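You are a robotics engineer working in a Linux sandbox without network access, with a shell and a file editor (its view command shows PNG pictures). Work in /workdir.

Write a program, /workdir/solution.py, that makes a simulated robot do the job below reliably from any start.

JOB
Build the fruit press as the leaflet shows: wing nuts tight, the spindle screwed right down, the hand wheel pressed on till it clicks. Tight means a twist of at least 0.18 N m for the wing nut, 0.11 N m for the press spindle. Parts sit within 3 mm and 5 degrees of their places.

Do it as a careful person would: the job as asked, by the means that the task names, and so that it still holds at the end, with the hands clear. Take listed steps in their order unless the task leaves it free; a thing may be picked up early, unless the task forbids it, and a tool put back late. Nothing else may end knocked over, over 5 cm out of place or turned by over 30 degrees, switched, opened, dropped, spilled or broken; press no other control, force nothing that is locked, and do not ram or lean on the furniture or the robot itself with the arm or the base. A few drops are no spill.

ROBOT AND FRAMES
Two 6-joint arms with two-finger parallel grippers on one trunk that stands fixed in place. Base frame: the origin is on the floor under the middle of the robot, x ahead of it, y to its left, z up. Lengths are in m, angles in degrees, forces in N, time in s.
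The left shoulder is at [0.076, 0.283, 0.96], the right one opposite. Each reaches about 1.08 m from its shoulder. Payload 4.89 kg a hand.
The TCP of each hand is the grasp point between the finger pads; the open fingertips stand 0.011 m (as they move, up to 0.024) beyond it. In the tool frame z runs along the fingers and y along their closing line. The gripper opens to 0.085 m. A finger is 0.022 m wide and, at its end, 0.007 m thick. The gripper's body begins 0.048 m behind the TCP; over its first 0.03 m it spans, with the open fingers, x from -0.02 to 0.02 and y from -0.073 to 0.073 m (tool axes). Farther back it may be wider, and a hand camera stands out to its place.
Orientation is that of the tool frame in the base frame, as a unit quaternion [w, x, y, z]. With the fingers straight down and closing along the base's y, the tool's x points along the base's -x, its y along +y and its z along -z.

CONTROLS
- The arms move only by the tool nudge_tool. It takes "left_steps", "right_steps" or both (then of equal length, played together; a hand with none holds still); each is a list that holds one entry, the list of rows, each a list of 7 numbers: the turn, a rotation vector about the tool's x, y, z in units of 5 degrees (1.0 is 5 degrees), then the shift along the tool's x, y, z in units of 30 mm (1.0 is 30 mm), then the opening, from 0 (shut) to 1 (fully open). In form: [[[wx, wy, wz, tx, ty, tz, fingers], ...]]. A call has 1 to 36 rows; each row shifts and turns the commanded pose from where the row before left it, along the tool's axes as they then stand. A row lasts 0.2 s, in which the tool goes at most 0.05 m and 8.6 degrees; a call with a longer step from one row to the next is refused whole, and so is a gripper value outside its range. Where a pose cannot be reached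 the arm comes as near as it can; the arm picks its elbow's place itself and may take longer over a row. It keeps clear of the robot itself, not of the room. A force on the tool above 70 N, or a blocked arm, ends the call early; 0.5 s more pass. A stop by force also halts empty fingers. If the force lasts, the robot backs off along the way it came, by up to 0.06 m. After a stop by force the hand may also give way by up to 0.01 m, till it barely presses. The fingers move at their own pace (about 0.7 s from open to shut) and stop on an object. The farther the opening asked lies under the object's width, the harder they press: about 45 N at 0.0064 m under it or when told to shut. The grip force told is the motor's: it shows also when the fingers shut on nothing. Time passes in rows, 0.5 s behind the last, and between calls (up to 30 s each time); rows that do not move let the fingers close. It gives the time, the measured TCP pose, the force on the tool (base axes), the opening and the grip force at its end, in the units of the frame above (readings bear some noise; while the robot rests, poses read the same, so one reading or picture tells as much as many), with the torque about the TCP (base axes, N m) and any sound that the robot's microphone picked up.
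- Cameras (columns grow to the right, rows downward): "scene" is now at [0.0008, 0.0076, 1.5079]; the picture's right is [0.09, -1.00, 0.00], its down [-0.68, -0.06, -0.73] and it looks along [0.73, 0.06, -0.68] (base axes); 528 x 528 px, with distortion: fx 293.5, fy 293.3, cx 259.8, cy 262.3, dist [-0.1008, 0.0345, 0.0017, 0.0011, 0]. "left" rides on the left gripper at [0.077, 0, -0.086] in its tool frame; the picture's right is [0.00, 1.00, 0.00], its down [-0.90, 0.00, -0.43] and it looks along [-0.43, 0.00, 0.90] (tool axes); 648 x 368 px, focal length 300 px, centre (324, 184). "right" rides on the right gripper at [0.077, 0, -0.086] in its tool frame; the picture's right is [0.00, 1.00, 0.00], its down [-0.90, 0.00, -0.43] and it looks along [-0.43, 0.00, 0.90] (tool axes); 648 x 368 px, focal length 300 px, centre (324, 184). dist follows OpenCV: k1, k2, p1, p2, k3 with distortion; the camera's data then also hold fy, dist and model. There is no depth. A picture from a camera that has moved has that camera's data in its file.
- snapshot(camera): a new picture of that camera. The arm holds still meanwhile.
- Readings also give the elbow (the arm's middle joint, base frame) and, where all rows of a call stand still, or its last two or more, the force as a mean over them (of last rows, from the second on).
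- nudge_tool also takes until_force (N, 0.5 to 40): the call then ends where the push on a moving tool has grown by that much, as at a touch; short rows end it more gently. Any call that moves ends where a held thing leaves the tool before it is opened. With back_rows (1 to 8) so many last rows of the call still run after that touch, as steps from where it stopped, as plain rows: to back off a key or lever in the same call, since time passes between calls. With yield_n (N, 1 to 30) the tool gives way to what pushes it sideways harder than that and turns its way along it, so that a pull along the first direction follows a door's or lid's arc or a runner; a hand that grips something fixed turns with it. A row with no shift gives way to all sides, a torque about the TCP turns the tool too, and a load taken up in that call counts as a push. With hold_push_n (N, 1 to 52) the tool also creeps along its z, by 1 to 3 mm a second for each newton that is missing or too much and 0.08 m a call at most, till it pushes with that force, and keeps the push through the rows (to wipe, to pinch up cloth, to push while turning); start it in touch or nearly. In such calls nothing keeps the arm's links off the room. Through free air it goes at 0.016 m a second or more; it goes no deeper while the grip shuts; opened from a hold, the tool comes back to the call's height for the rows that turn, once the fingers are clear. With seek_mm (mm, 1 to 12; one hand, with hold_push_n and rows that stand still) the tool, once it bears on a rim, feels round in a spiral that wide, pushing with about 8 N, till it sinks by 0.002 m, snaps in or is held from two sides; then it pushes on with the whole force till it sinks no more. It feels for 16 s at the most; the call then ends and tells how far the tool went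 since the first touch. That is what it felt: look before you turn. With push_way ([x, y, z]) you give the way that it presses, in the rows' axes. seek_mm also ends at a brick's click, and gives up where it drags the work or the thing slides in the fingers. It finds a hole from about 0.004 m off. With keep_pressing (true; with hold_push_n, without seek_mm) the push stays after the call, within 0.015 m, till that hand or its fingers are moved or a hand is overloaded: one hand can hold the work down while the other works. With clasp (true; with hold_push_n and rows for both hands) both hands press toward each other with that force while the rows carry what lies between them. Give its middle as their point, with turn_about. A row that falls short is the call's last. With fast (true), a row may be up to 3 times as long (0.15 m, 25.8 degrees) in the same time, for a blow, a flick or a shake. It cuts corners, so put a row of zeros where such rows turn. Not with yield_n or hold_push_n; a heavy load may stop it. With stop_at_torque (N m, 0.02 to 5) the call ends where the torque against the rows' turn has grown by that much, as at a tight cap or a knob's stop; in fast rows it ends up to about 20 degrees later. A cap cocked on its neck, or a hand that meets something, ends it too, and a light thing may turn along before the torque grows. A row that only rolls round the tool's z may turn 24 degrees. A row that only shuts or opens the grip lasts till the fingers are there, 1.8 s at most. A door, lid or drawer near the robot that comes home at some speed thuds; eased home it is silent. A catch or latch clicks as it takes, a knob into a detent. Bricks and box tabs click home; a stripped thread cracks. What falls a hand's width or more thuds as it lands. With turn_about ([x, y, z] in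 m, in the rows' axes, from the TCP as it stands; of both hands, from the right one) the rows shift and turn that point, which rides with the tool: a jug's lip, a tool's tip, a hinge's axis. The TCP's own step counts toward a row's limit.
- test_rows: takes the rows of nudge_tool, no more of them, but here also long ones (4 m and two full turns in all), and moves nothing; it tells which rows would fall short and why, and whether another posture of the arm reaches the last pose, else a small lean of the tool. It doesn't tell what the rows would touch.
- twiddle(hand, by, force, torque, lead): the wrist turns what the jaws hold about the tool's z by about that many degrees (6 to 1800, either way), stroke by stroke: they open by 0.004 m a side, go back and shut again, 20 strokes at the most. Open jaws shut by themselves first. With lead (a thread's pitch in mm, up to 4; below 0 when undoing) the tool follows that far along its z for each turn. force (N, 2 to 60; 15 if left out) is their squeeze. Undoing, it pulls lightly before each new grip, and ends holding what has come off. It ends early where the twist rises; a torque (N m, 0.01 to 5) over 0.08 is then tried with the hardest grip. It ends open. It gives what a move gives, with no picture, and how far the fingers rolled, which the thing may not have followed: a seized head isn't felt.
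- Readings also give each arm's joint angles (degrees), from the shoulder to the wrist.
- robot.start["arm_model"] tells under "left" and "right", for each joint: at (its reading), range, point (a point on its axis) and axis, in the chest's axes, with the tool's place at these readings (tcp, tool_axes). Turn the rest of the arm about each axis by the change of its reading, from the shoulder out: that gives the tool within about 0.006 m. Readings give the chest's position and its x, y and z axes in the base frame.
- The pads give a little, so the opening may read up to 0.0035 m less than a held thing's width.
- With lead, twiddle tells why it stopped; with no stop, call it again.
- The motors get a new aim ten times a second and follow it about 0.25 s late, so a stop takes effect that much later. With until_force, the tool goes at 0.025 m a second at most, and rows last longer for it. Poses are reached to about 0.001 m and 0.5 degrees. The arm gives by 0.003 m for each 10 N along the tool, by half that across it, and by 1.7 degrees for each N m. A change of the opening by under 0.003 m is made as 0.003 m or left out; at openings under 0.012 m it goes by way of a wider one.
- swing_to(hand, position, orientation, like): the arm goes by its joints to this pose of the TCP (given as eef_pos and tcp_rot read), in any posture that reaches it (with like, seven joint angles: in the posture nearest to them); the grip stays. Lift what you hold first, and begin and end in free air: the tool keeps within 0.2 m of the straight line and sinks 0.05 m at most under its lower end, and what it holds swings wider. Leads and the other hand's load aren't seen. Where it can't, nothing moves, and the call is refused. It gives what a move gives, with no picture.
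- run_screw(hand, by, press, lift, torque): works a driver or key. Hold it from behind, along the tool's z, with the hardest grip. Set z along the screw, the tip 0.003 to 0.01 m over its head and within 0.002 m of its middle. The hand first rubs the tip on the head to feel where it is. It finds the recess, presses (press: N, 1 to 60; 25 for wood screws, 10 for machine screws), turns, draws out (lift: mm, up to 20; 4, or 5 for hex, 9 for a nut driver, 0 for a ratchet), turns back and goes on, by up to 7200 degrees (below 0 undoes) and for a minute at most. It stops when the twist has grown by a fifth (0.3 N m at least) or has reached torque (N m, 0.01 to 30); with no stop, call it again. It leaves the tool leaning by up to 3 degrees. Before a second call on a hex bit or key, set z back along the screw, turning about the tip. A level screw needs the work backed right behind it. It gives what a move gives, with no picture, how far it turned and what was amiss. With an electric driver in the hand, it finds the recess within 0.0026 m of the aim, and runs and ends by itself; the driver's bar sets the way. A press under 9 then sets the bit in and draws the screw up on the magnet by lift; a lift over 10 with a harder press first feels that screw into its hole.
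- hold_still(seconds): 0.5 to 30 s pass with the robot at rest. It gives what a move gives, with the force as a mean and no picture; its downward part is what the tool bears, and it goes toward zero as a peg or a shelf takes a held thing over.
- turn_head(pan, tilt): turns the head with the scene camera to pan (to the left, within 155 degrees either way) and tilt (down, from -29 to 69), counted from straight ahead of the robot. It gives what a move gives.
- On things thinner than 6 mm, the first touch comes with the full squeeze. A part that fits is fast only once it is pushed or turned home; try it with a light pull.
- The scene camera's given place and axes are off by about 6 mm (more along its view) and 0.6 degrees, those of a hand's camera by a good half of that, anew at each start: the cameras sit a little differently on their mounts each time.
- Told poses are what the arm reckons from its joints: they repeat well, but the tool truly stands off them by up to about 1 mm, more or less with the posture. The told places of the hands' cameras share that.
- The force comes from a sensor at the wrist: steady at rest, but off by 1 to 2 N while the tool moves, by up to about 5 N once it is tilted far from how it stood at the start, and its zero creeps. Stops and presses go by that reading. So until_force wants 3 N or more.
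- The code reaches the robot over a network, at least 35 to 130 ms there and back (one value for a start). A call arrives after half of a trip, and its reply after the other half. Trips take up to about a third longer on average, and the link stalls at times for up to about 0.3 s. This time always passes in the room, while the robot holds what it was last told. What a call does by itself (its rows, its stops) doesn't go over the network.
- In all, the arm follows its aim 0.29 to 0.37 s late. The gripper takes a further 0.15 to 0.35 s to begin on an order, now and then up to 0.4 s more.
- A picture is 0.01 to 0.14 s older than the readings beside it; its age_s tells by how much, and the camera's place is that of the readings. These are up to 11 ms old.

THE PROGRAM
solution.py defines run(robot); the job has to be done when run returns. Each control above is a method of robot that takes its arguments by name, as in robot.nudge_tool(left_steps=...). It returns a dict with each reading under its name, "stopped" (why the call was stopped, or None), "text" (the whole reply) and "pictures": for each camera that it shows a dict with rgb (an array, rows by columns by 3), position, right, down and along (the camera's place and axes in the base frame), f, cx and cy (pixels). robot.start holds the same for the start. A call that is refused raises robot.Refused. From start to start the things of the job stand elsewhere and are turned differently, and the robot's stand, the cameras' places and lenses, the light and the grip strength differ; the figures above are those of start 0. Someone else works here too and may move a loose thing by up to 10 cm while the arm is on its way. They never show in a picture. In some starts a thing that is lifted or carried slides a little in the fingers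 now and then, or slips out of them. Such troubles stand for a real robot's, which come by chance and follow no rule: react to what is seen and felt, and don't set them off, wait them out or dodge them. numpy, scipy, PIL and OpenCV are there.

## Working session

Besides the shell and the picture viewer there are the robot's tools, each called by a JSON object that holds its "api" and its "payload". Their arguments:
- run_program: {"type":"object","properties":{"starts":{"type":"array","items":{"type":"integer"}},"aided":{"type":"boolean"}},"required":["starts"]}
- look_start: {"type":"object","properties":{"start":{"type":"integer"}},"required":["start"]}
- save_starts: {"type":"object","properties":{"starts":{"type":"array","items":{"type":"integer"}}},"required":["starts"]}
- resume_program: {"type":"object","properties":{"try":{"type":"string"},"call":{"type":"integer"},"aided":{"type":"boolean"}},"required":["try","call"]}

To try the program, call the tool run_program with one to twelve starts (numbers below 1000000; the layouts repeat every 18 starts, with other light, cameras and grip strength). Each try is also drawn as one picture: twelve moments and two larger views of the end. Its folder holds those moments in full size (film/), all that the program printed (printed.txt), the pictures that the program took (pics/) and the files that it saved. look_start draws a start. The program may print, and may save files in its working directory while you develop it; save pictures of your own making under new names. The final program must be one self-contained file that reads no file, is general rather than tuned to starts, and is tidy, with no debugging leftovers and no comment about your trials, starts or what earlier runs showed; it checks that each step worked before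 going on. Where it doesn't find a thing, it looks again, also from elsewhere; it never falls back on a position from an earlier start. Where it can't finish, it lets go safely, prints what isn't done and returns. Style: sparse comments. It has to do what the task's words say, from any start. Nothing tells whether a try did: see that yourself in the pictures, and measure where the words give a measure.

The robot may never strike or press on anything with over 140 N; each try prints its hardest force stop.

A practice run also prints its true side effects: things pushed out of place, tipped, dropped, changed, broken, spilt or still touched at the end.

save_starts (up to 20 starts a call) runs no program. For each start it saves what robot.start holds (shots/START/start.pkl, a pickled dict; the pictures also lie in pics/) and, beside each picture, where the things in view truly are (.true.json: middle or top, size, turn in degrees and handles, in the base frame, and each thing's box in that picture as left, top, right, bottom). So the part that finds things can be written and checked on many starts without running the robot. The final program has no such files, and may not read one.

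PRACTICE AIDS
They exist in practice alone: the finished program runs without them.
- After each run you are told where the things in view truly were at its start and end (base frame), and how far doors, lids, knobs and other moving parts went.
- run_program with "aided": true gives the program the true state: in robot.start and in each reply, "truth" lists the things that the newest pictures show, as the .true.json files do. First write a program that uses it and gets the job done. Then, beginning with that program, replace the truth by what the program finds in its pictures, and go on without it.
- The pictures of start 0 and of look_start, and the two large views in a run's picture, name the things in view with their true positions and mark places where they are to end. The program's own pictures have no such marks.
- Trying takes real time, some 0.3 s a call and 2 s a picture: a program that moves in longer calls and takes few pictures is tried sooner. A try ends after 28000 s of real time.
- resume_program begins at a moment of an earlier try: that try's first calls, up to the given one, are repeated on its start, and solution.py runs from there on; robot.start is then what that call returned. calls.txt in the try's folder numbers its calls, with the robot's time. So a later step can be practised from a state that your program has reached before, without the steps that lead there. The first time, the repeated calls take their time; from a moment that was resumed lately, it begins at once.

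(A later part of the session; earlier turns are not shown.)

```bash
cd /workdir; ls; wc -l src/*.py dev/*.py; cat src/00_head.py src/10_solids.py
```

```text
dev
pics
runs
shots
solution.py
src
start0
tmp
   69 src/00_head.py
  185 src/10_solids.py
  163 src/20_vision.py
  162 src/30_parts.py
  178 src/40_find.py
  129 src/50_arm.py
    9 dev/build.py
   11 dev/data.py
   11 dev/debug.py
  110 dev/env.py
   71 dev/lib0.py
 1098 total
import functools
import itertools
import math

import cv2
import numpy as np
from scipy.spatial.transform import Rotation

X, Y, Z = np.eye(3)
MM = 0.001


def unit(v):
    v = np.asarray(v, float)
    return v / np.maximum(np.linalg.norm(v, axis=-1, keepdims=True), 1e-12)


def turn(axis, degrees):
    return Rotation.from_rotvec(unit(axis) * np.radians(degrees)).as_matrix()


def pose(p=(0, 0, 0), R=np.eye(3)):
    T = np.eye(4)
    T[:3, :3], T[:3, 3] = R, p
    return T


def inv(T):
    return pose(-T[:3, :3].T @ T[:3, 3], T[:3, :3].T)


def apply(T, points):
    return np.asarray(points, float) @ T[:3, :3].T + T[:3, 3]


def shifted(T, by):
    return pose(T[:3, 3] + by, T[:3, :3])


def rotvec(R):
    return Rotation.from_matrix(R).as_rotvec()


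def from_rotvec(w):
    return Rotation.from_rotvec(w).as_matrix()


def angle(a, b):
    return np.degrees(np.arccos(np.clip(unit(a) @ unit(b), -1, 1)))


def heading(v):
    return np.degrees(np.arctan2(v[1], v[0]))


def gap(A, B):
    return np.linalg.norm(A[:3, 3] - B[:3, 3])


def twist(A, B):
    return np.degrees(np.linalg.norm(rotvec(A[:3, :3].T @ B[:3, :3])))


def align(a, b):
    """The smallest rotation that takes direction a to direction b."""
    axis = np.cross(a, b)
    if np.linalg.norm(axis) < 1e-9:
        axis = np.cross(a, X if abs(a[0]) < 0.9 else Y)
    return turn(axis, angle(a, b))


# ---------------------------------------------------------------- solids and edge models

class Solids:
    """Boxes and hollow cylinders. A row: centre, axes, half sizes, bore radius (-1 for a box)."""

    def __init__(self, rows=()):
        self.rows = np.array(rows, float).reshape(-1, 16)
        self.c, self.half, self.bore = self.rows[:, :3], self.rows[:, 12:15], self.rows[:, 15]
        self.R = self.rows[:, 3:12].reshape(-1, 3, 3)
        self.radius = np.linalg.norm(self.half, axis=1)
        extent = (np.abs(self.R) @ self.half[..., None])[..., 0]
        self.lo, self.hi = self.c - extent, self.c + extent

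    def __add__(self, other):
        return Solids(np.vstack([self.rows, other.rows]))

    def moved(self, T):
        return Solids(np.c_[apply(T, self.c), (T[:3, :3] @ self.R).reshape(-1, 9), self.half, self.bore])

    def near(self, p, reach):
        return Solids(self.rows[self.distances(np.reshape(p, (1, 3)))[:, 0] < reach])

    def local(self, points):
        return (points[None] - self.c[:, None]) @ self.R

    def distances(self, points):
        q = np.abs(self.local(points))
        d = q - self.half[:, None]
        k = self.bore >= 0
        r = np.hypot(q[k, :, 0], q[k, :, 1])
        bore = self.bore[k, None]
        d[k, :, 0] = np.maximum(r - self.half[k, None, 0], np.where(bore > 0, bore - r, -1))
        d[k, :, 1] = -1
        return np.linalg.norm(np.maximum(d, 0), axis=2) + np.minimum(d.max(2), 0)

    def distance(self, points):
        return self.distances(points).min(0, initial=1.0)

    def room(self, points, enough):
        """The least distance to the points, as far as it is less than enough."""
        close = ((self.lo < points.max(0) + enough) & (self.hi > points.min(0) - enough)).all(1)
        if not close.any():
            return enough
        points = points[points[:, 2] < self.hi[close, 2].max() + enough]
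        return Solids(self.rows[close]).distances(points).min(initial=enough)

    def skin(self, step):
        """Points on the surfaces, at most about a step apart."""
        points = []
        for c, R, half, bore in zip(self.c, self.R, self.half, self.bore):
            xs, ys, zs = (np.linspace(-h, h, int(2 * h / step) + 2) for h in half)
            if bore < 0:
                q = np.array(list(itertools.product(xs, ys, zs)))
                q = q[(np.abs(q) > half - 1e-9).any(1)]
            else:
                a = np.linspace(0, 2 * np.pi, max(8, int(6.3 * half[0] / step)), endpoint=False)
                rings = [(half[0], z) for z in zs] + [(r, z) for z in zs[[0, -1]] for r in np.arange(bore, half[0], step)]
                q = np.vstack([np.c_[r * np.cos(a), r * np.sin(a), z + 0 * a] for r, z in rings])
            points.append(c + q @ R.T)
        return np.vstack(points)

    def hide(self, eye, points, slack=1.2 * MM):
        """Which of the points are hidden from the eye."""
        if not len(points) or not len(self.rows):
            return np.zeros(len(points), bool)
        rays = points - eye
        length = np.linalg.norm(rays, axis=1)
        rays = rays / length[:, None]
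        to = self.c - eye
        along = to @ rays.T
        close = (to ** 2).sum(1)[:, None] - along ** 2 < self.radius[:, None] ** 2
        i, j = np.nonzero(close & (along - self.radius[:, None] < length))
        o = np.einsum('nk,nkl->nl', -to[i], self.R[i])
        d = np.einsum('nk,nkl->nl', rays[j], self.R[i])
        d = np.where(np.abs(d) < 1e-9, 1e-9, d)
        half, bore = self.half[i] - 0.1 * MM, self.bore[i]
        a, b = (-half - o) / d, (half - o) / d
        enter = np.maximum(np.minimum(a, b).max(1), 0.01)
        leave = np.minimum(np.maximum(a, b).min(1), length[j] - slack)
        dd = (d[:, :2] ** 2).sum(1)
        mid = -(o[:, :2] * d[:, :2]).sum(1) / dd
        miss = (o[:, :2] ** 2).sum(1) - mid ** 2 * dd
        outer = np.where(bore >= 0, np.sqrt(np.maximum(half[:, 0] ** 2 - miss, 0) / dd), np.inf)
        inner = np.where(bore > 0, np.sqrt(np.maximum((bore + 0.1 * MM) ** 2 - miss, 0) / dd), 0)
        enter, leave = np.maximum(enter, mid - outer), np.minimum(leave, mid + outer)
        hit = (leave > enter) & ((enter < mid - inner) | (leave > mid + inner))
        return np.bincount(j[hit], minlength=len(points)) > 0


class Shape:
    """A part's solids and the edges that pictures show of it; lengths are given in mm."""

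    def __init__(self, step=2.5):
        self.step = step
        self.solids = Solids()
        self.edges = np.zeros((0, 9))
        self.outlines = []

    def _add(self, points, tangents, bright):
        rows = np.c_[points * MM, np.broadcast_to(tangents, points.shape), np.broadcast_to(bright, points.shape)]
        self.edges = np.vstack([self.edges, rows])
        return self

    def line(self, a, b, bright=(0, 0, 0)):
        a, b = np.array(a, float), np.array(b, float)
        length = np.linalg.norm(b - a)
        n = max(2, int(round(length / self.step)))
        margin = min(1.5 / length, 0.3)
        return self._add(a + np.linspace(margin, 1 - margin, n)[:, None] * (b - a), unit(b - a), bright)

    def path(self, corners):
        for a, b in zip(corners, corners[1:]):
            self.line(a, b)
        return self

    def circle(self, r, z, at=(0, 0), bright=0, arc=(0, 360)):
        n = max(12, int(np.radians(arc[1] - arc[0]) * r / self.step))
        a = np.radians(arc[0] + (np.arange(n) + 0.5) / n * (arc[1] - arc[0]))
        out = np.c_[np.cos(a), np.sin(a), 0 * a]
        return self._add(out * r + [*at, z], np.cross(Z, out), out * bright)

    def box(self, lo, hi, R=np.eye(3), edges=True):
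        lo, hi = np.array(lo, float), np.array(hi, float)
        self.solids += Solids([[*R @ (lo + hi) / 2 * MM, *R.ravel(), *np.abs(hi - lo) / 2 * MM, -1]])
        for a in itertools.product((0, 1), repeat=3) if edges else ():
            for k in np.nonzero(np.array(a) == 0)[0]:
                self.line(R @ np.where(a, hi, lo), R @ np.where(a + np.eye(3)[k], hi, lo))
        return self

    def cylinder(self, r, z0, z1, bore=0, at=(0, 0), R=np.eye(3), rims=True, sides=True):
        centre = R @ [*at, (z0 + z1) / 2] * MM
        self.solids += Solids([[*centre, *R.ravel(), r * MM, r * MM, (z1 - z0) / 2 * MM, bore * MM]])
        for z in (z0, z1) if rims else ():
            for radius in (r, bore) if bore else (r,):
                self.circle(radius, z, at)
        if sides:
            heights = np.linspace(z0 + 1.5, z1 - 1.5, max(2, int((z1 - z0) / self.step)))
            self.outlines.append((np.array(at) * MM, r * MM, heights * MM))
        return self

    def beam(self, a, b, half_x, half_width):
        """A solid bar between two points of the y-z plane."""
        a, b = np.array([0, *a], float), np.array([0, *b], float)
        R = np.c_[X, np.cross(unit(b - a), X), unit(b - a)]
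        margin = np.array([half_x, half_width, half_width * 0.6])
        return self.box(a @ R - margin, b @ R + margin, R, edges=False)

    def samples(self, eye):
        """Edge points, tangents and brighter sides as seen from an eye in the part's frame."""
        rows = [self.edges]
        for at, r, heights in self.outlines:
            to = eye[:2] - at
            far = np.linalg.norm(to)
            for side in (-1, 1) if far > 1.3 * r else ():
                a = np.arctan2(to[1], to[0]) + side * np.arccos(r / far)
                row = np.array([at[0] + r * np.cos(a), at[1] + r * np.sin(a), 0, 0, 0, 1, 0, 0, 0])
                rows.append(row + heights[:, None] * np.eye(9)[2])
        rows = np.vstack(rows)
        return rows[~self.solids.hide(eye, rows[:, :3])]


def fingertip(width):
    """How far the fingertips stand beyond the TCP at this opening."""
    return np.sqrt(0.0575 ** 2 - (width / 2 - 0.0057) ** 2) - 0.033


@functools.cache
def hand_model(width_mm):
    """The hand's solids in the tool frame, and points on the pads and on the rest of it."""
    w, t = width_mm / 2, fingertip(width_mm * MM) / MM
    pads, links, body = Shape(), Shape(), Shape()
    for k in (-1, 1):
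        pads.box((-11, k * w, t - 38), (11, k * (w + 7.5), t), edges=False)
        pads.box((-7.5, k * (w + 7), t - 38), (7.5, k * (w + 13), t - 6), edges=False)
        links.beam((k * (w + 7), t - 44), (k * 13, -62), 19.5, 6)
        links.beam((k * (w + 7), t - 45), (k * (w + 26), t - 48), 13.5, 6)
        links.beam((k * (w + 26), t - 47), (k * (56 + w / 6), -66 - w / 2.2), 13.5, 7)
    links.box((-16, -24, -60), (16, 24, -48), edges=False)
    body.box((-19.5, -54, -92), (19.5, 54, -58), edges=False)
    body.cylinder(39, -295, -99)
    camera = Shape().box((64, -15, -116), (101, 15, -83), edges=False).box((37, -7, -126), (64, 7, -104), edges=False)
    rest = np.vstack([links.solids.skin(8 * MM), (body.solids + camera.solids).skin(13 * MM)])
    return pads.solids + links.solids + body.solids, pads.solids.skin(5 * MM), rest
```

```bash
cd /workdir; cat src/20_vision.py src/30_parts.py
```

```text
# ---------------------------------------------------------------- pictures

def sample(image, uv):
    uv = np.ascontiguousarray(uv, np.float32)
    return cv2.remap(image, uv, None, cv2.INTER_LINEAR, borderMode=cv2.BORDER_CONSTANT)


def camera_axes(picture):
    return Rotation.from_matrix(np.c_[picture['right'], picture['down'], picture['along']]).as_matrix()


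class Camera:
    """A hand camera; fix is its true pose relative to the told one."""

    def __init__(self):
        self.fix = np.eye(4)


class View:
    def __init__(self, picture, camera, told, tool, width):
        self.camera, self.told, self.tool = camera, told, tool
        self.f, self.centre = picture['f'], np.array([picture['cx'], picture['cy']]) - 0.5
        self.rgb = cv2.GaussianBlur(picture['rgb'].astype(np.float32), (0, 0), 0.7)
        self.size = np.array(self.rgb.shape[1::-1])
        self.fingers = hand_model(round(width / MM))[0].moved(tool)
        mix = np.array([[0.4, 0.45, 0.15], [0.8, -0.8, 0], [0.3, 0.3, -0.6]], np.float32)
        channels = self.rgb @ mix.T
        channels[..., 1:] = cv2.GaussianBlur(channels[..., 1:], (0, 0), 0.7)
        level = np.sqrt(cv2.GaussianBlur(channels[..., 0], (0, 0), 4) + 15)[..., None]
        gx, gy = cv2.Scharr(channels, -1, 1, 0) / level, cv2.Scharr(channels, -1, 0, 1) / level
        grain = np.percentile(np.sqrt((gx ** 2 + gy ** 2).sum(2)), 25)
        self.gx, self.gy = gx / (grain + 1), gy / (grain + 1)

    @property
    def T(self):
        return self.told @ self.camera.fix

    def ridges(self):
        """Thinned edges as the products of their normals' parts, and where the fingers leave the view free."""
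        a, b, c = ((p * q).sum(2) for p, q in ((self.gx, self.gx), (self.gx, self.gy), (self.gy, self.gy)))
        power = np.hypot(a - c, 2 * b)
        normal = cv2.merge(cv2.polarToCart(None, np.arctan2(2 * b, a - c) / 2))
        grid = np.dstack(np.meshgrid(*map(np.arange, self.size)))
        crest = (power >= sample(power, grid + normal)) & (power > sample(power, grid - normal))
        trust = crest * power / (power + 9)
        nx, ny = cv2.split(normal)
        ridges = cv2.GaussianBlur(np.dstack([nx * nx, nx * ny, ny * ny]) * trust[..., None] * 2.3, (0, 0), 1.0)
        rays = np.dstack([(grid[::4, ::4] + 1.5 - self.centre) / self.f, np.ones(grid[::4, ::4].shape[:2])])
        hidden = self.fingers.hide(self.T[:3, 3], apply(self.T, rays.reshape(-1, 3))).reshape(rays.shape[:2])
        free = cv2.resize(cv2.erode(np.float32(~hidden), np.ones((3, 3))), tuple(self.size))
        return np.dstack([ridges, free]).astype(np.float32)

    def project(self, points):
        q = apply(inv(self.T), points)
        return q[..., :2] / np.maximum(q[..., 2:], 1e-3) * self.f + self.centre

    def inside(self, uv, margin=4):
        return ((uv > margin) & (uv < self.size - 1 - margin)).all(-1)

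    def sees(self, points, clutter):
        seen = self.inside(self.project(points))
        seen[seen] = ~(self.fingers + clutter).hide(self.T[:3, 3], points[seen])
        return seen

    def colours(self, points):
        return sample(self.rgb, self.project(points)[None])[0]

    def probe(self, shape, T, reach, clutter):
        """For each visible edge point of the part: the edge strength along its normal."""
        C = self.T
        rows = shape.samples(apply(inv(T), C[:3, 3]))
        rows = rows[self.sees(apply(T, rows[:, :3]), clutter)]
        points = apply(T, rows[:, :3])
        uv = self.project(points)
        tangent = self.project(points + rows[:, 3:6] @ T[:3, :3].T * MM) - uv
        keep = np.linalg.norm(tangent, axis=1) > 0.25 * self.f * MM / np.linalg.norm(points - C[:3, 3], axis=1)
        rows, points, uv, tangent = rows[keep], points[keep], uv[keep], unit(tangent[keep])
        if len(rows) < 3:
            return None
        normal = tangent[:, ::-1] * [-1, 1]
        bright = np.sign(((self.project(points + rows[:, 6:] @ T[:3, :3].T * MM) - uv) * normal).sum(1))
        bright *= np.abs(rows[:, 6:]).sum(1) > 0
        offsets = np.arange(-reach, reach + 0.1, 0.5 if reach < 5 else 1)
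        grid = uv[:, None] + offsets[:, None] * normal[:, None]
        gx, gy = (sum(sample(g, grid + k * tangent[:, None]) for k in (-1.2, 0, 1.2)) / 3
                  for g in (self.gx, self.gy))
        across = gx * normal[:, None, :1] + gy * normal[:, None, 1:]
        along = gx * tangent[:, None, :1] + gy * tangent[:, None, 1:]
        strength = np.sqrt(np.maximum((across ** 2).sum(2) - 2 * (along ** 2).sum(2), 0))
        strength *= across[..., 0] * bright[:, None] >= 0
        return points, normal, offsets, strength

    def match(self, shape, T, reach, clutter):
        """Edge points, their normals, the offsets to the picture's edges in px, and the trust in those."""
        found = self.probe(shape, T, reach, clutter)
        if found is None:
            return None
        points, normal, offsets, s = found
        peak = (s[:, 1:-1] > s[:, :-2]) & (s[:, 1:-1] >= s[:, 2:])
        trust = peak * s[:, 1:-1] ** 2 / (s[:, 1:-1] ** 2 + 9)
        k = (trust * s[:, 1:-1] ** 0.3 * np.exp(-(offsets[1:-1] / reach) ** 2 * 1.5)).argmax(1)
        i = np.arange(len(k))
        a, b, c = s[i, k], s[i, k + 1], s[i, k + 2]
        fine = np.clip(0.5 * (c - a) / np.maximum(2 * b - a - c, 1e-6), -0.5, 0.5)
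        return points, normal, offsets[k + 1] + fine * (offsets[1] - offsets[0]), trust[i, k]

    def slopes(self, points, normal):
        """The shift of points along the picture's normals (px) for each metre that they move."""
        C = self.T
        q = apply(inv(C), points)
        g = np.c_[normal, -(normal * q[:, :2]).sum(1) / q[:, 2]] * self.f / q[:, 2:]
        return g @ C[:3, :3].T


class Fit:
    """A fitted pose with its score (the share of edge points that lie on edges in the pictures)."""

    def __init__(self, T, score=0.0, count=0, spread=np.ones(6)):
        self.T, self.score, self.count, self.spread = T, score, count, spread


def fit(shape, T0, views, sigma, clutter=Solids(), reaches=(5, 3, 2, 2), pivot=(0, 0, 0), axes=np.eye(3), camera=None):
    """Fit a part's pose to the views. sigma: how far it may be off, in mm and degrees along the axes.
    With a camera, that camera's mounting is fitted as well."""
    sigma = np.r_[np.array(sigma[:3]) * MM, np.radians(sigma[3:])]
    if camera:
        sigma = np.r_[sigma, [3 * MM] * 3, np.radians([0.35] * 3)]
    x = np.zeros(len(sigma))
    if camera:
        x[6:] = np.r_[camera.fix[:3, 3], rotvec(camera.fix[:3, :3])]
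    T, about = T0, apply(T0, pivot)
    for reach in reaches:
        J, r, trust = [], [], []
        for view in views:
            found = view.match(shape, T, reach, clutter)
            if found is None:
                continue
            points, normal, offset, weight = found
            g = view.slopes(points, normal)
            columns = [g @ axes, np.cross(points - apply(T, pivot), g) @ axes]
            if camera:
                C = view.T
                columns += [-g @ C[:3, :3], -np.cross(points - C[:3, 3], g) @ C[:3, :3]]
            J.append(np.hstack(columns))
            r.append(offset)
            trust.append(weight)
        if not J:
            return Fit(T)
        J, r, trust = np.vstack(J), np.concatenate(r), np.concatenate(trust)
        step = np.zeros(len(x))
        for scale in np.geomspace(reach, max(0.5, reach / 6), 6):
            w = trust / (1 + ((r - J @ step) / scale) ** 2) ** 2
            H = J.T @ (J * w[:, None]) + np.diag(sigma ** -2.0)
            step = np.linalg.solve(H, J.T @ (w * r) - x / sigma ** 2)
        x += step
        T = pose(about + axes @ x[:3], from_rotvec(axes @ x[3:6])) @ shifted(T0, -about)
        if camera:
            camera.fix = pose(x[6:9], from_rotvec(x[9:]))
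    score = (trust * np.exp(-((r - J @ step) / 1.0) ** 2)).mean()
    return Fit(T, score, len(r), np.sqrt(np.diag(np.linalg.inv(H)))[:6])


# ---------------------------------------------------------------- the parts

TABLE = 0.740
BOARD = 10 * MM


def green(r, g, b):
    return (g > 1.08 * r) & (g > 0.95 * b)


def red(r, g, b):
    return (r > 1.9 * g) & (b > 0.55 * g)


def wood(r, g, b):
    return (r > 1.05 * g) & (r < 2.4 * g) & (g > 1.1 * b)


def brass(r, g, b):
    return (r > g) & (r < 2.4 * g) & (g > 1.3 * b)


def steel(r, g, b):
    return (r < 1.55 * g) & (g < 1.6 * b) & (g < 1.1 * r)


class Grip:
    """Where the fingers take a part: the tool's pose in the part's frame, the width, and a cost."""

    def __init__(self, point, across, approach, width, depth, cost):
        approach = unit(approach)
        self.point, self.width, self.cost = np.array(point) * MM, width * MM, cost
        self.T = pose(self.point - approach * (fingertip(self.width) - depth * MM),
                      np.c_[np.cross(across, approach), across, approach])


def grips(point, across, width, depths, leans=range(-60, 61, 10), cost=0.0):
    """A fan of grips, leaning about the closing line; depths are fingertip depths in mm, best first."""
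    return [Grip(point, side * across, turn(across, lean) @ -Z, width, depth, cost + abs(lean) / 60 + (depths[0] - depth) / 12)
            for depth in depths for lean in leans for side in (1, -1)]


class Part:
    """turns: how many ways round it looks the same (0: round); ends: its height, if its two ends are alike.
    lies: the ways it can lie other than upright."""

    def __init__(self, name, shape, colour, paint, turns=1, ends=0, lies=(), grips=()):
        self.name, self.shape, self.colour, self.paint = name, shape, colour, np.array(paint, float) * MM
        self.turns, self.ends, self.lies = turns, ends, lies
        self.grips = sorted(grips, key=lambda grip: grip.cost)
        self.skin = shape.solids.skin(7 * MM if turns != 1 else 20 * MM)
        self.middle = (self.skin.min(0) + self.skin.max(0)) / 2
        self.radius = np.linalg.norm(self.skin - self.middle, axis=1).max()
        self.alike = [pose(R=turn(Z, a)) for a in np.arange(0, 360, 360 / (turns or 24))]
        if ends:
            self.alike += [S @ pose(Z * ends * MM, turn(X, 180)) for S in self.alike]


def ring(r, z, n=12):
    return [turn(Z, a) @ [r, 0, z] for a in np.arange(0, 360, 360 / n)]


def base_part():
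    s = Shape(3)
    for k in range(10):
        R = turn(Z, 36 * k)
        for x, half, bright in ((52.4, 16, 1), (56.1, 15, -1), (67.9, 15, 1), (71.7, 21, -1)):
            s.line(R @ [x, -half, 58.3], R @ [x, half, 58.3], bright * R @ X)
        for side in (-1, 1):
            s.line(R @ [60, side * 17.4, 58.3], R @ [68, side * 17.4, 58.3], side * R @ Y)
    s.circle(88.5, 52.1, bright=1, arc=(-170, 170))
    for arc in ((-170, -102), (-78, 78), (102, 170)):
        s.circle(92.8, 52.1, arc=arc)
    s.cylinder(92, 0, 51.5, rims=False, sides=False).cylinder(74, 40, 57.5, rims=False, sides=False)
    s.box((-15.6, -123.6, 0), (15.6, 123.6, 49.5), edges=False).box((-119, -14, 25), (0, 14, 48), edges=False)
    for y in (-1, 1):
        s.cylinder(4.9, 52, 174, at=(0, y * 108), rims=False).cylinder(3.9, 174, 187, at=(0, y * 108), rims=False)
        s.path([(-15.6, y * 93, 49.6), (-15.6, y * 123.6, 49.6), (15.6, y * 123.6, 49.6), (15.6, y * 93, 49.6)])
    return Part('base', s, green, ring(90, 52))


def board_part(name):
    s = Shape(5).box((-140, -135, 0), (140, 135, 10), edges=False)
    s.path([(-140, -135, 10), (140, -135, 10), (140, 135, 10), (-140, 135, 10), (-140, -135, 10)])
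    if name == 'rack':
        for x in (-30.8, -49, -95.8, -114):
            s.box((x - 3.2, -130, 10), (x + 3.2, 130, 30), edges=False)
            s.path([(x - 3.5, -130, 30.3), (x + 3.5, -130, 30.3), (x + 3.5, 130, 30.3), (x - 3.5, 130, 30.3),
                    (x - 3.5, -130, 30.3)])
    else:
        s.cylinder(14.4, 10, 44.6, 7.5, SOCKET[:2] / MM, rims=False).circle(14.4, 44.6, SOCKET[:2] / MM)
        for y in (-65, 65):
            s.box((90, y - 5, 10), (130, y + 5, 22), edges=False)
    return Part(name, s, None, [])


def leaflet_part():
    s, R = Shape(6), turn(Y, 29.5)
    s.box((0, -212, 0), (4, 212, 302), R, edges=False).box((10, -212, 0), (170, 212, 15), edges=False)
    for height in (0, 8, 95, 183):
        s.line(R @ [0, -202, height] + 3 * Z, R @ [0, 202, height] + 3 * Z)
    for y in (-210, -202, -101, 0, 101, 202, 210):
        s.line(R @ [0, y, 8] + 3 * Z, R @ [0, y, 200] + 3 * Z)
    return Part('leaflet', s, steel, [R @ [0, y, z] + 3 * Z for y in range(-195, 200, 30) for z in (4, 100)])


def crossbar_part():
    s = Shape(3).box((-16, -123, 0), (16, 123, 18), edges=False).cylinder(14.2, 18, 28, rims=False, sides=False)
    for z, side in itertools.product((0, 18), (-1, 1)):
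        s.line((side * 15.9, -108, z), (side * 15.9, 108, z))
        s.circle(15.9, z, (0, side * 108), arc=(0, side * 180) if side > 0 else (180, 360))
        s.circle(5.4, z, (0, side * 108), bright=1)
    s.circle(14.2, 27.7).circle(7.3, 27.7, bright=1)
    holds = [g for y, cost in ((0, 0), (-25, 0.5), (25, 0.5)) for g in grips((0, y, 11), X, 32, (9, 4, 0), cost=cost)]
    return Part('crossbar', s, green, [(0, y, 18) for y in (-90, -60, -30, 30, 60, 90)], 2, grips=holds)


def nut_part():
    s = Shape(1.5).cylinder(9, 0, 12, rims=False).circle(8.8, 12).circle(4.4, 12, bright=1).circle(9, 0)
    for side in (-1, 1):
        s.box((side * 9, -2, 2), (side * 15, 2, 13), edges=False).box((side * 14, -2, 9), (side * 21.5, 2, 20), edges=False)
        for y in (-2, 2):
            s.path([(side * x, y, z) for x, z in ((9, 13), (14, 21), (20.5, 20), (22, 12), (13, 2))])
        s.line((side * 20.5, -2, 20), (side * 20.5, 2, 20))
    holds = grips((0, 0, 7), Y, 18, (5, 2, -1, -4)) + grips((0, 0, 15), X, 44, (8, 3), cost=0.5)
    holds += grips((22, 0, 16), Y, 4, (5, 0), cost=1.5)
    return Part('wing nut', s, brass, ring(7, 12, 8) + [(17, 0, 20), (-17, 0, 20)], 2,
                lies=[turn(X, 75), turn(X, 180)], grips=holds)


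def wheel_part():
    s = Shape(3).cylinder(42.3, 3.5, 6.5, bore=32.7, rims=False, sides=False).circle(42.5, 5).circle(32.5, 5)
    s.cylinder(13, 0, 25.5, rims=False).cylinder(9, 25.5, 29.3, rims=False, sides=False).circle(13, 25.5).circle(9, 29.3)
    return Part('hand wheel', s, red, ring(37.5, 9) + ring(5, 29, 4), 0, lies=[turn(X, 150)],
                grips=grips((0, 0, 20), Y, 26, (8, 4, 0)))


SOCKET = np.array([34, 19, 10]) * MM
BASE, RACK, TRAY = base_part(), board_part('rack'), board_part('tray')
LEAFLET, CROSSBAR, NUT, WHEEL = leaflet_part(), crossbar_part(), nut_part(), wheel_part()
STAVE = Part('stave', Shape().box((-5, -16.5, 0), (5, 16.5, 95)), wood,
             [(0, y, z) for y in (-10, 0, 10) for z in (0, 95)] + [(x, y, z) for x, y in ((5, 0), (-5, 0), (0, 16.5), (0, -16.5))
                                                                  for z in (15, 47, 80)],
             2, 95, [turn(X, 90), turn(Y, 90)],
             grips((0, 0, 85), X, 10, (9, 3), (0, -7, 7, -15, 15, -22, 22, -30, 30, -45, 45, -60, 60))
             + grips((0, 0, 83), Y, 33, (10, 2, -4), cost=1.0))
STRAINER = Part('strainer', Shape(3).cylinder(51, 0, 70, bore=48.3, rims=False).circle(51, 70).circle(48.3, 70).circle(51, 0)
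                .cylinder(48.3, 0, 30, rims=False, sides=False), steel, ring(49.6, 70), 0, lies=[turn(X, 90)],
                grips=grips((0, 49.3, 57), Y, 3.5, (12,)))
PLATE = Part('plate', Shape(3).cylinder(45.9, 0, 13.3).cylinder(12.7, 13.3, 74), wood, ring(35, 13) + ring(6, 74, 4), 0,
             lies=[turn(X, 119)], grips=grips((0, 0, 63), Y, 25.5, (10,), range(-90, 91, 10)))
HOOP = Part('hoop', Shape(3).cylinder(75.8, 0, 20, bore=70, rims=False).cylinder(70, 15, 20, bore=59.8, rims=False, sides=False)
            .circle(75.8, 20).circle(59.8, 20).circle(75.8, 0), green, ring(68, 20), 0,
            grips=grips((0, 67.5, 14), Y, 17, (7, 2)))
TUBE = Part('spacer tube', Shape(2).cylinder(10, 0, 105, rims=False).circle(9.9, 0).circle(9.9, 105)
            .circle(5.3, 0, bright=1).circle(5.3, 105, bright=1), steel, ring(8, 105, 6) + ring(8, 0, 6) + ring(10, 52, 6), 0, 105,
            [turn(X, 90)], grips((0, 0, 97), Y, 20, (10, 4, -1)))
SPINDLE = Part('spindle', Shape(2).cylinder(14.3, 74, 92).cylinder(4.8, 92, 106, rims=False).circle(3.8, 106)
               .cylinder(6, 0, 74, rims=False), steel, ring(10, 92, 8) + ring(14.3, 83, 8), 0, lies=[turn(X, 84), turn(X, 90)],
               grips=grips((0, 0, 83), Y, 28.6, (14, 8, 2)))
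```

```bash
cd /workdir; cat src/40_find.py src/50_arm.py
```

```text
# ---------------------------------------------------------------- finding things

class Sweep:
    """The edges of several views, laid onto level planes over a part of the table."""

    def __init__(self, views, lo, hi, res=1.25 * MM):
        self.views, self.lo, self.res = views, np.array(lo[:2]), res
        self.size = ((np.array(hi[:2]) - self.lo) / res).astype(int)
        self.planes = {}

    def plane(self, level):
        """Twice the edges' direction as cosine and sine, weighted by their trust, at a height in mm."""
        if level not in self.planes:
            w, h = self.size
            total = np.zeros((3, h, w), np.float32)
            xs, ys = np.arange(w, dtype=np.float32)[None], np.arange(h, dtype=np.float32)[:, None]
            for view in self.views:
                K = np.array([[view.f, 0, view.centre[0]], [0, view.f, view.centre[1]], [0, 0, 1]])
                H = K @ inv(view.T)[:3] @ [[self.res, 0, self.lo[0]], [0, self.res, self.lo[1]], [0, 0, level * MM], [0, 0, 1]]
                H = H.astype(np.float32)
                depth = H[2, 0] * xs + H[2, 1] * ys + H[2, 2]
                u, v = ((H[k, 0] * xs + H[k, 1] * ys + H[k, 2]) / np.maximum(depth, 0.03) for k in (0, 1))
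                a, b, c, seen = cv2.split(cv2.remap(view.ridges, u, v, cv2.INTER_LINEAR))
                ux, uy, vx, vy = H[0, 0] - u * H[2, 0], H[0, 1] - u * H[2, 1], H[1, 0] - v * H[2, 0], H[1, 1] - v * H[2, 1]
                px, py = a * ux + b * vx, b * ux + c * vx
                xx, xy, yy = px * ux + py * vx, px * uy + py * vy, (a * uy + 2 * b * vy) * uy + c * vy * vy
                seen *= (depth > 0.05) / (1 + (depth / 0.4) ** 4)
                weight = seen * (a + c) / (xx + yy + 1e-9)
                total += [(yy - xx) * weight, -2 * xy * weight, seen]
            self.planes[level] = total[:2] / (total[2] + 0.5)
        return self.planes[level]

    def scores(self, part, R, floor):
        """For each place: how well the part's upper edges match, with its middle there."""
        points, tangents = upper_edges(part, R)
        lift = floor - (part.skin @ R[2]).min()
        cells = np.round((points - R @ part.middle)[:, :2] / self.res).astype(int)
        twice = 2 * np.arctan2(tangents[:, 1], tangents[:, 0])
        w, h = self.size
        total = np.zeros((h, w), np.float32)
        for (i, j), z, a in zip(cells, points[:, 2] + lift, twice):
            if abs(i) < w and abs(j) < h:
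                to = total[max(0, -j):h - max(0, j), max(0, -i):w - max(0, i)]
                for plane, k in zip(self.plane(int(round(z / MM / 2.5)) * 2.5), (np.cos(a), np.sin(a))):
                    cv2.scaleAdd(plane[max(0, j):h + min(0, j), max(0, i):w + min(0, i)], k, to, to)
        return total / max(len(cells), 1), lift

    def peaks(self, part, rests, count):
        """The best matching poses among the rests, each an orientation and a floor's height."""
        best = np.full(self.size[::-1], -1, np.float32)
        which = np.zeros(best.shape, int)
        lifts = []
        for k, (R, floor) in enumerate(rests):
            score, lift = self.scores(part, R, floor)
            lifts.append(lift)
            which[score > best] = k
            best = np.maximum(best, score)
        js, is_ = np.nonzero(best == cv2.dilate(best, np.ones((7, 7))))
        found = []
        for n in np.argsort(-best[js, is_])[:count]:
            k = which[js[n], is_[n]]
            R = rests[k][0]
            xy = self.lo + np.array([is_[n], js[n]]) * self.res - (R @ part.middle)[:2]
            found.append((best[js[n], is_[n]], pose([*xy, lifts[k]], R)))
        return found


def upper_edges(part, R, most=64):
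    """The level edges of a part that show from most sides above it."""
    rows = part.shape.edges
    rows = rows[np.abs(rows[:, 3:6] @ R[2]) < 0.7]
    eyes = [part.middle + R.T @ eye for eye in np.array(ring(0.13, 0.28, 5))]
    rows = rows[np.mean([~part.shape.solids.hide(eye, rows[:, :3]) for eye in eyes], 0) > 0.7]
    for _, r, heights in part.shape.outlines if abs(R[2, 2]) < 0.7 else ():
        for side in (-r, r):
            sides = [[*(unit(np.cross(Z, R[2])) * side + Z * z), *Z, 0, 0, 0] for z in heights]
            rows = np.vstack([rows, sides])
    rows = rows[np.linspace(0, len(rows) - 1, min(most, len(rows))).astype(int)]
    return rows[:, :3] @ R.T, rows[:, 3:6] @ R.T


def spun(part, R, floors, span=None):
    """Rests in all directions, in steps that suit the part's size."""
    level = abs(R[2, 2]) > 0.999
    if level and not part.turns:
        return [(R, floor) for floor in floors]
    if span is None:
        span = (0, 360 / part.turns if level else 180 if part.ends and abs(R[2, 2]) < 0.01 else 360)
    length = np.linalg.norm(((part.skin - part.middle) @ R.T)[:, :2], axis=1).max()
    step = 30 if not part.turns and abs(R[2, 2]) > 0.95 else np.degrees(3 * MM / length)
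    return [(turn(Z, a) @ R, floor) for a in np.arange(*span, step) for floor in floors]


def painted(part, T, views, clutter=Solids()):
    """The share of the part's visible sample points that have its colour."""
    if part.colour is None:
        return 1.0
    points = apply(T, part.paint)
    hidden = clutter + part.shape.solids.moved(T)
    colours = [view.colours(points)[view.sees(points, hidden)] for view in views]
    colours = np.vstack(colours + [np.zeros((1, 3))])
    return part.colour(*colours.T).mean()


def best_views(views, point, count):
    """The views that see the point from nearest by."""
    seeing = [v for v in views if v.sees(np.array([point]), Solids())[0] and v.inside(v.project(point), 15)]
    return sorted(seeing, key=lambda v: np.linalg.norm(v.T[:3, 3] - point))[:count]


class Thing:
    def __init__(self, part, T, score=1.0):
        self.part, self.T, self.score = part, T, score
        self.built = False

    @property
    def solids(self):
        return self.part.shape.solids.moved(self.T)

    @property
    def middle(self):
        return apply(self.T, self.part.middle)

    @property
    def top(self):
        return np.r_[self.middle[:2], apply(self.T, self.part.skin)[:, 2].max()]


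def solids_of(things):
    return sum((thing.solids for thing in things), Solids())


def rests(part, tier):
    """How a part may rest: upright, then lying flat or tipped a little, then leaning on something."""
    floors = [TABLE, TABLE + BOARD]
    if tier == 0:
        return spun(part, np.eye(3), floors + [TABLE + 22 * MM] * (part is CROSSBAR))
    if part is NUT:
        ways = [turn(axis, a) for axis in (X, X + Y, Y, Y - X) for a in ((25, 50), (75, 100, 140, 180))[tier - 1]]
    elif tier == 1:
        ways = list(part.lies) + [turn(X, 9)] * (part.radius > 40 * MM and not part.turns and part is not SPINDLE)
    else:
        ways = [turn(R[:, 2] @ turn(Z, 90), a) @ R for R in part.lies for a in (-28, -19, -11, -5, 5, 11, 19, 28)
                if a > 0 or not part.ends] + [turn(X, 20)] * (not part.turns)
    return [rest for R in ways for rest in spun(part, R, floors + [TABLE + 30 * MM] * (part.ends > 0 and tier == 1))]


def settle(part, T, views, clutter, slack=3, reaches=(3, 2, 2), lean=None):
    """Fit a resting part, and rate it by its edges and its colour."""
    views = best_views(views, Thing(part, T).top, 7)
    lean = lean or (1.5 if np.abs(T[2, :3]).max() > 0.999 else 5)
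    found = fit(part.shape, T, views, (slack, slack, min(lean, 3), lean, lean, 6), clutter, reaches, part.middle)
    enough = min(1, found.count / (min(len(views), 2) * 0.2 * len(part.shape.edges) + 1))
    return Thing(part, found.T, found.score * enough * min(1, 0.3 + painted(part, found.T, views, clutter)))


def overlaps(thing, others):
    skin = apply(thing.T, thing.part.skin)
    solids = solids_of(others).near(thing.middle, thing.part.radius)
    return solids.distance(np.vstack([skin, (skin + thing.middle) / 2])).min() < -2.8 * MM


def find(part, sweep, rests, known, count, least):
    """Up to so many more things of a kind, the best first."""
    clutter = solids_of(known)
    guesses = [Thing(part, T) for _, T in sweep.peaks(part, rests, 12 + 4 * count)]
    guesses = [settle(part, g.T, sweep.views, clutter) for g in guesses]
    found = []
    for thing in sorted(guesses, key=lambda thing: -thing.score):
        if thing.score > 0.6 * least and len(found) < count and not overlaps(thing, known + found):
            clutter = solids_of(known + found)
            loose = settle(part, thing.T, sweep.views, clutter, 4, (7, 5, 3, 2, 2), 12)
            thing = loose if loose.score > thing.score + 0.05 and part.grips else thing
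            if thing.score > least and not overlaps(thing, known + found):
                found.append(thing)
    return found


# ---------------------------------------------------------------- an arm

FULL = 0.085
SHOULDER = np.array([0.06, 0.42, 0.96])
UPPER, FORE, SIDESTEP, WRIST, HAND = 0.425, 0.392, 0.134, 0.1, 0.242
MAX_ROLL = 172
STRETCH = 3 * MM


class Mishap(Exception):
    pass


class Dropped(Mishap):
    pass


class Arm:
    def __init__(self, robot, side):
        self.robot, self.side = robot, side
        self.mirror = np.array([1, 1 if side == 'left' else -1, 1])
        self.camera = Camera()
        self.read(robot.start)
        self.aim, self.opening = self.T, min(self.width, FULL)
        self.held = self.hold = self.base = None
        picture = robot.start['pictures'][side]
        self.mount = inv(self.T) @ pose(picture['position'], camera_axes(picture))

    def read(self, reply):
        w, *xyz = reply[self.side + '_tcp_rot']
        self.T = pose(reply[self.side + '_eef_pos'], Rotation.from_quat([*xyz, w]).as_matrix())
        self.width = reply[self.side + '_width']
        self.force = np.array(reply[self.side + '_contact_force'])
        self.torque = np.array(reply[self.side + '_wrist_torque'])
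        self.reply = reply
        return reply

    def posture(self, T):
        """The reach to spare, the last joint's angle, and points along the wrist and the forearm."""
        p, x, y, z = (T[:3, k] * self.mirror for k in (3, 0, 1, 2))
        centre = p - HAND * z - SHOULDER
        a = math.atan2(centre[1], centre[0]) + math.asin(min(1, SIDESTEP / math.hypot(*centre[:2])))
        out, side = np.array([math.cos(a), math.sin(a), 0]), np.array([-math.sin(a), math.cos(a), 0])
        w = np.array([-z[2] * side[1], z[2] * side[0], z[0] * side[1] - z[1] * side[0]])
        sine = math.hypot(*w)
        w /= max(sine, 1e-9)
        joint = centre - WRIST * w
        r, h = joint @ out, joint[2]
        far = math.hypot(r, h)
        spare = min(UPPER + FORE - far, far - 0.3, sine - 0.4)
        rise = math.atan2(h, r) + math.acos(min(1, max(-1, (far ** 2 + UPPER ** 2 - FORE ** 2) / (2 * far * UPPER))))
        elbow, end = UPPER * (out * math.cos(rise) + Z * math.sin(rise)), joint + SIDESTEP * side
        spine = [centre - 0.05 * w, joint, joint - 0.02 * w, joint + 0.07 * side, end, end + 0.02 * side,
                 0.8 * end + 0.2 * elbow, 0.6 * end + 0.4 * elbow]
        roll = math.degrees(math.atan2(-(y @ w) * self.mirror[1], -(x @ w)))
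        return spare, roll, (np.array(spine) + SHOULDER) * self.mirror

    def outward(self, p):
        return unit((p - SHOULDER * self.mirror) * [1, 1, 0])

    def rolled(self, p, z, roll):
        """The pose at p that points along z with the last joint at this angle."""
        T = pose(p, align(-Z, z) @ np.diag([-1.0, 1, -1]))
        return T @ pose(R=turn(Z, (self.posture(T)[1] - roll) * self.mirror[1]))

    def reaches(self, T):
        spare, roll, _ = self.posture(T)
        return spare >= STRETCH and abs(roll) <= MAX_ROLL

    def within_reach(self, T, lean):
        """The pose, leant outward by up to so many degrees and then drawn back, till the arm reaches it."""
        out = self.outward(T[:3, 3])
        for _ in range(12):
            lack = STRETCH - self.posture(T)[0]
            if lack <= 0:
                break
            by = min(lean, np.degrees((lack + 0.3 * MM) / HAND))
            lean -= by
            T = pose(T[:3, 3] - out * (0 if by else lack + 0.3 * MM), turn(np.cross(out, Z), by) @ T[:3, :3])
        return T

    def between(self, A, B, step, swing=7.0):
        """Poses from A to B by a way round that the last joint can go."""
        a, b = self.posture(A)[1], self.posture(B)[1]
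        tip = rotvec(align(A[:3, 2], B[:3, 2]))
        n = math.ceil(max(gap(A, B) / step, (abs(b - a) + np.degrees(np.linalg.norm(tip))) / swing, 1e-3))
        return [self.rolled(A[:3, 3] + t * (B[:3, 3] - A[:3, 3]), from_rotvec(t * tip) @ A[:3, 2], a + t * (b - a))
                for t in np.arange(1, n) / n] + [B]

    def rows(self, poses):
        """At most 36 rows, where they end, and the poses that are left over."""
        rows, A = [], self.aim
        for k, B in enumerate(poses):
            step = inv(A) @ B
            w = rotvec(step[:3, :3])
            n = math.ceil(max(np.degrees(np.linalg.norm(w)) / 8.4, gap(A, B) / 0.049, 1e-3))
            if len(rows) + n > 36 and rows:
                return rows, A, poses[k:]
            for i in range(n):
                shift = from_rotvec(-w * i / n) @ step[:3, 3] / n
                rows.append(np.r_[np.degrees(w) / 5 / n, shift / 0.03, self.opening / FULL].tolist())
            A = B
        return rows, A, []

    def play(self, poses, **options):
        """Run through the poses; tells why the arm stopped, if it did."""
        while poses:
            rows, self.aim, poses = self.rows(poses)
            stopped = self.read(self.robot.nudge_tool(**{self.side + '_steps': [rows]}, **options))['stopped']
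            if stopped or gap(self.T, self.aim) > 1.6 * MM or twist(self.T, self.aim) > 0.8:
                log('   resync', self.side, diff(self.aim, self.T), stopped, self.force)  #dbg
                self.aim = self.T
            if stopped:
                return stopped
        return None

    def slide(self, goal, step, **options):
        return self.play(self.between(self.aim, goal, step), **options)

    def fingers(self, opening):
        self.opening = min(opening, FULL)
        self.play([self.aim])

    def look(self):
        picture = self.robot.snapshot(camera=self.side)['pictures'][self.side]
        self.T = pose(self.T[:3, 3], camera_axes(picture) @ self.mount[:3, :3].T)
        return View(picture, self.camera, self.T @ self.mount, self.T, self.width)
```

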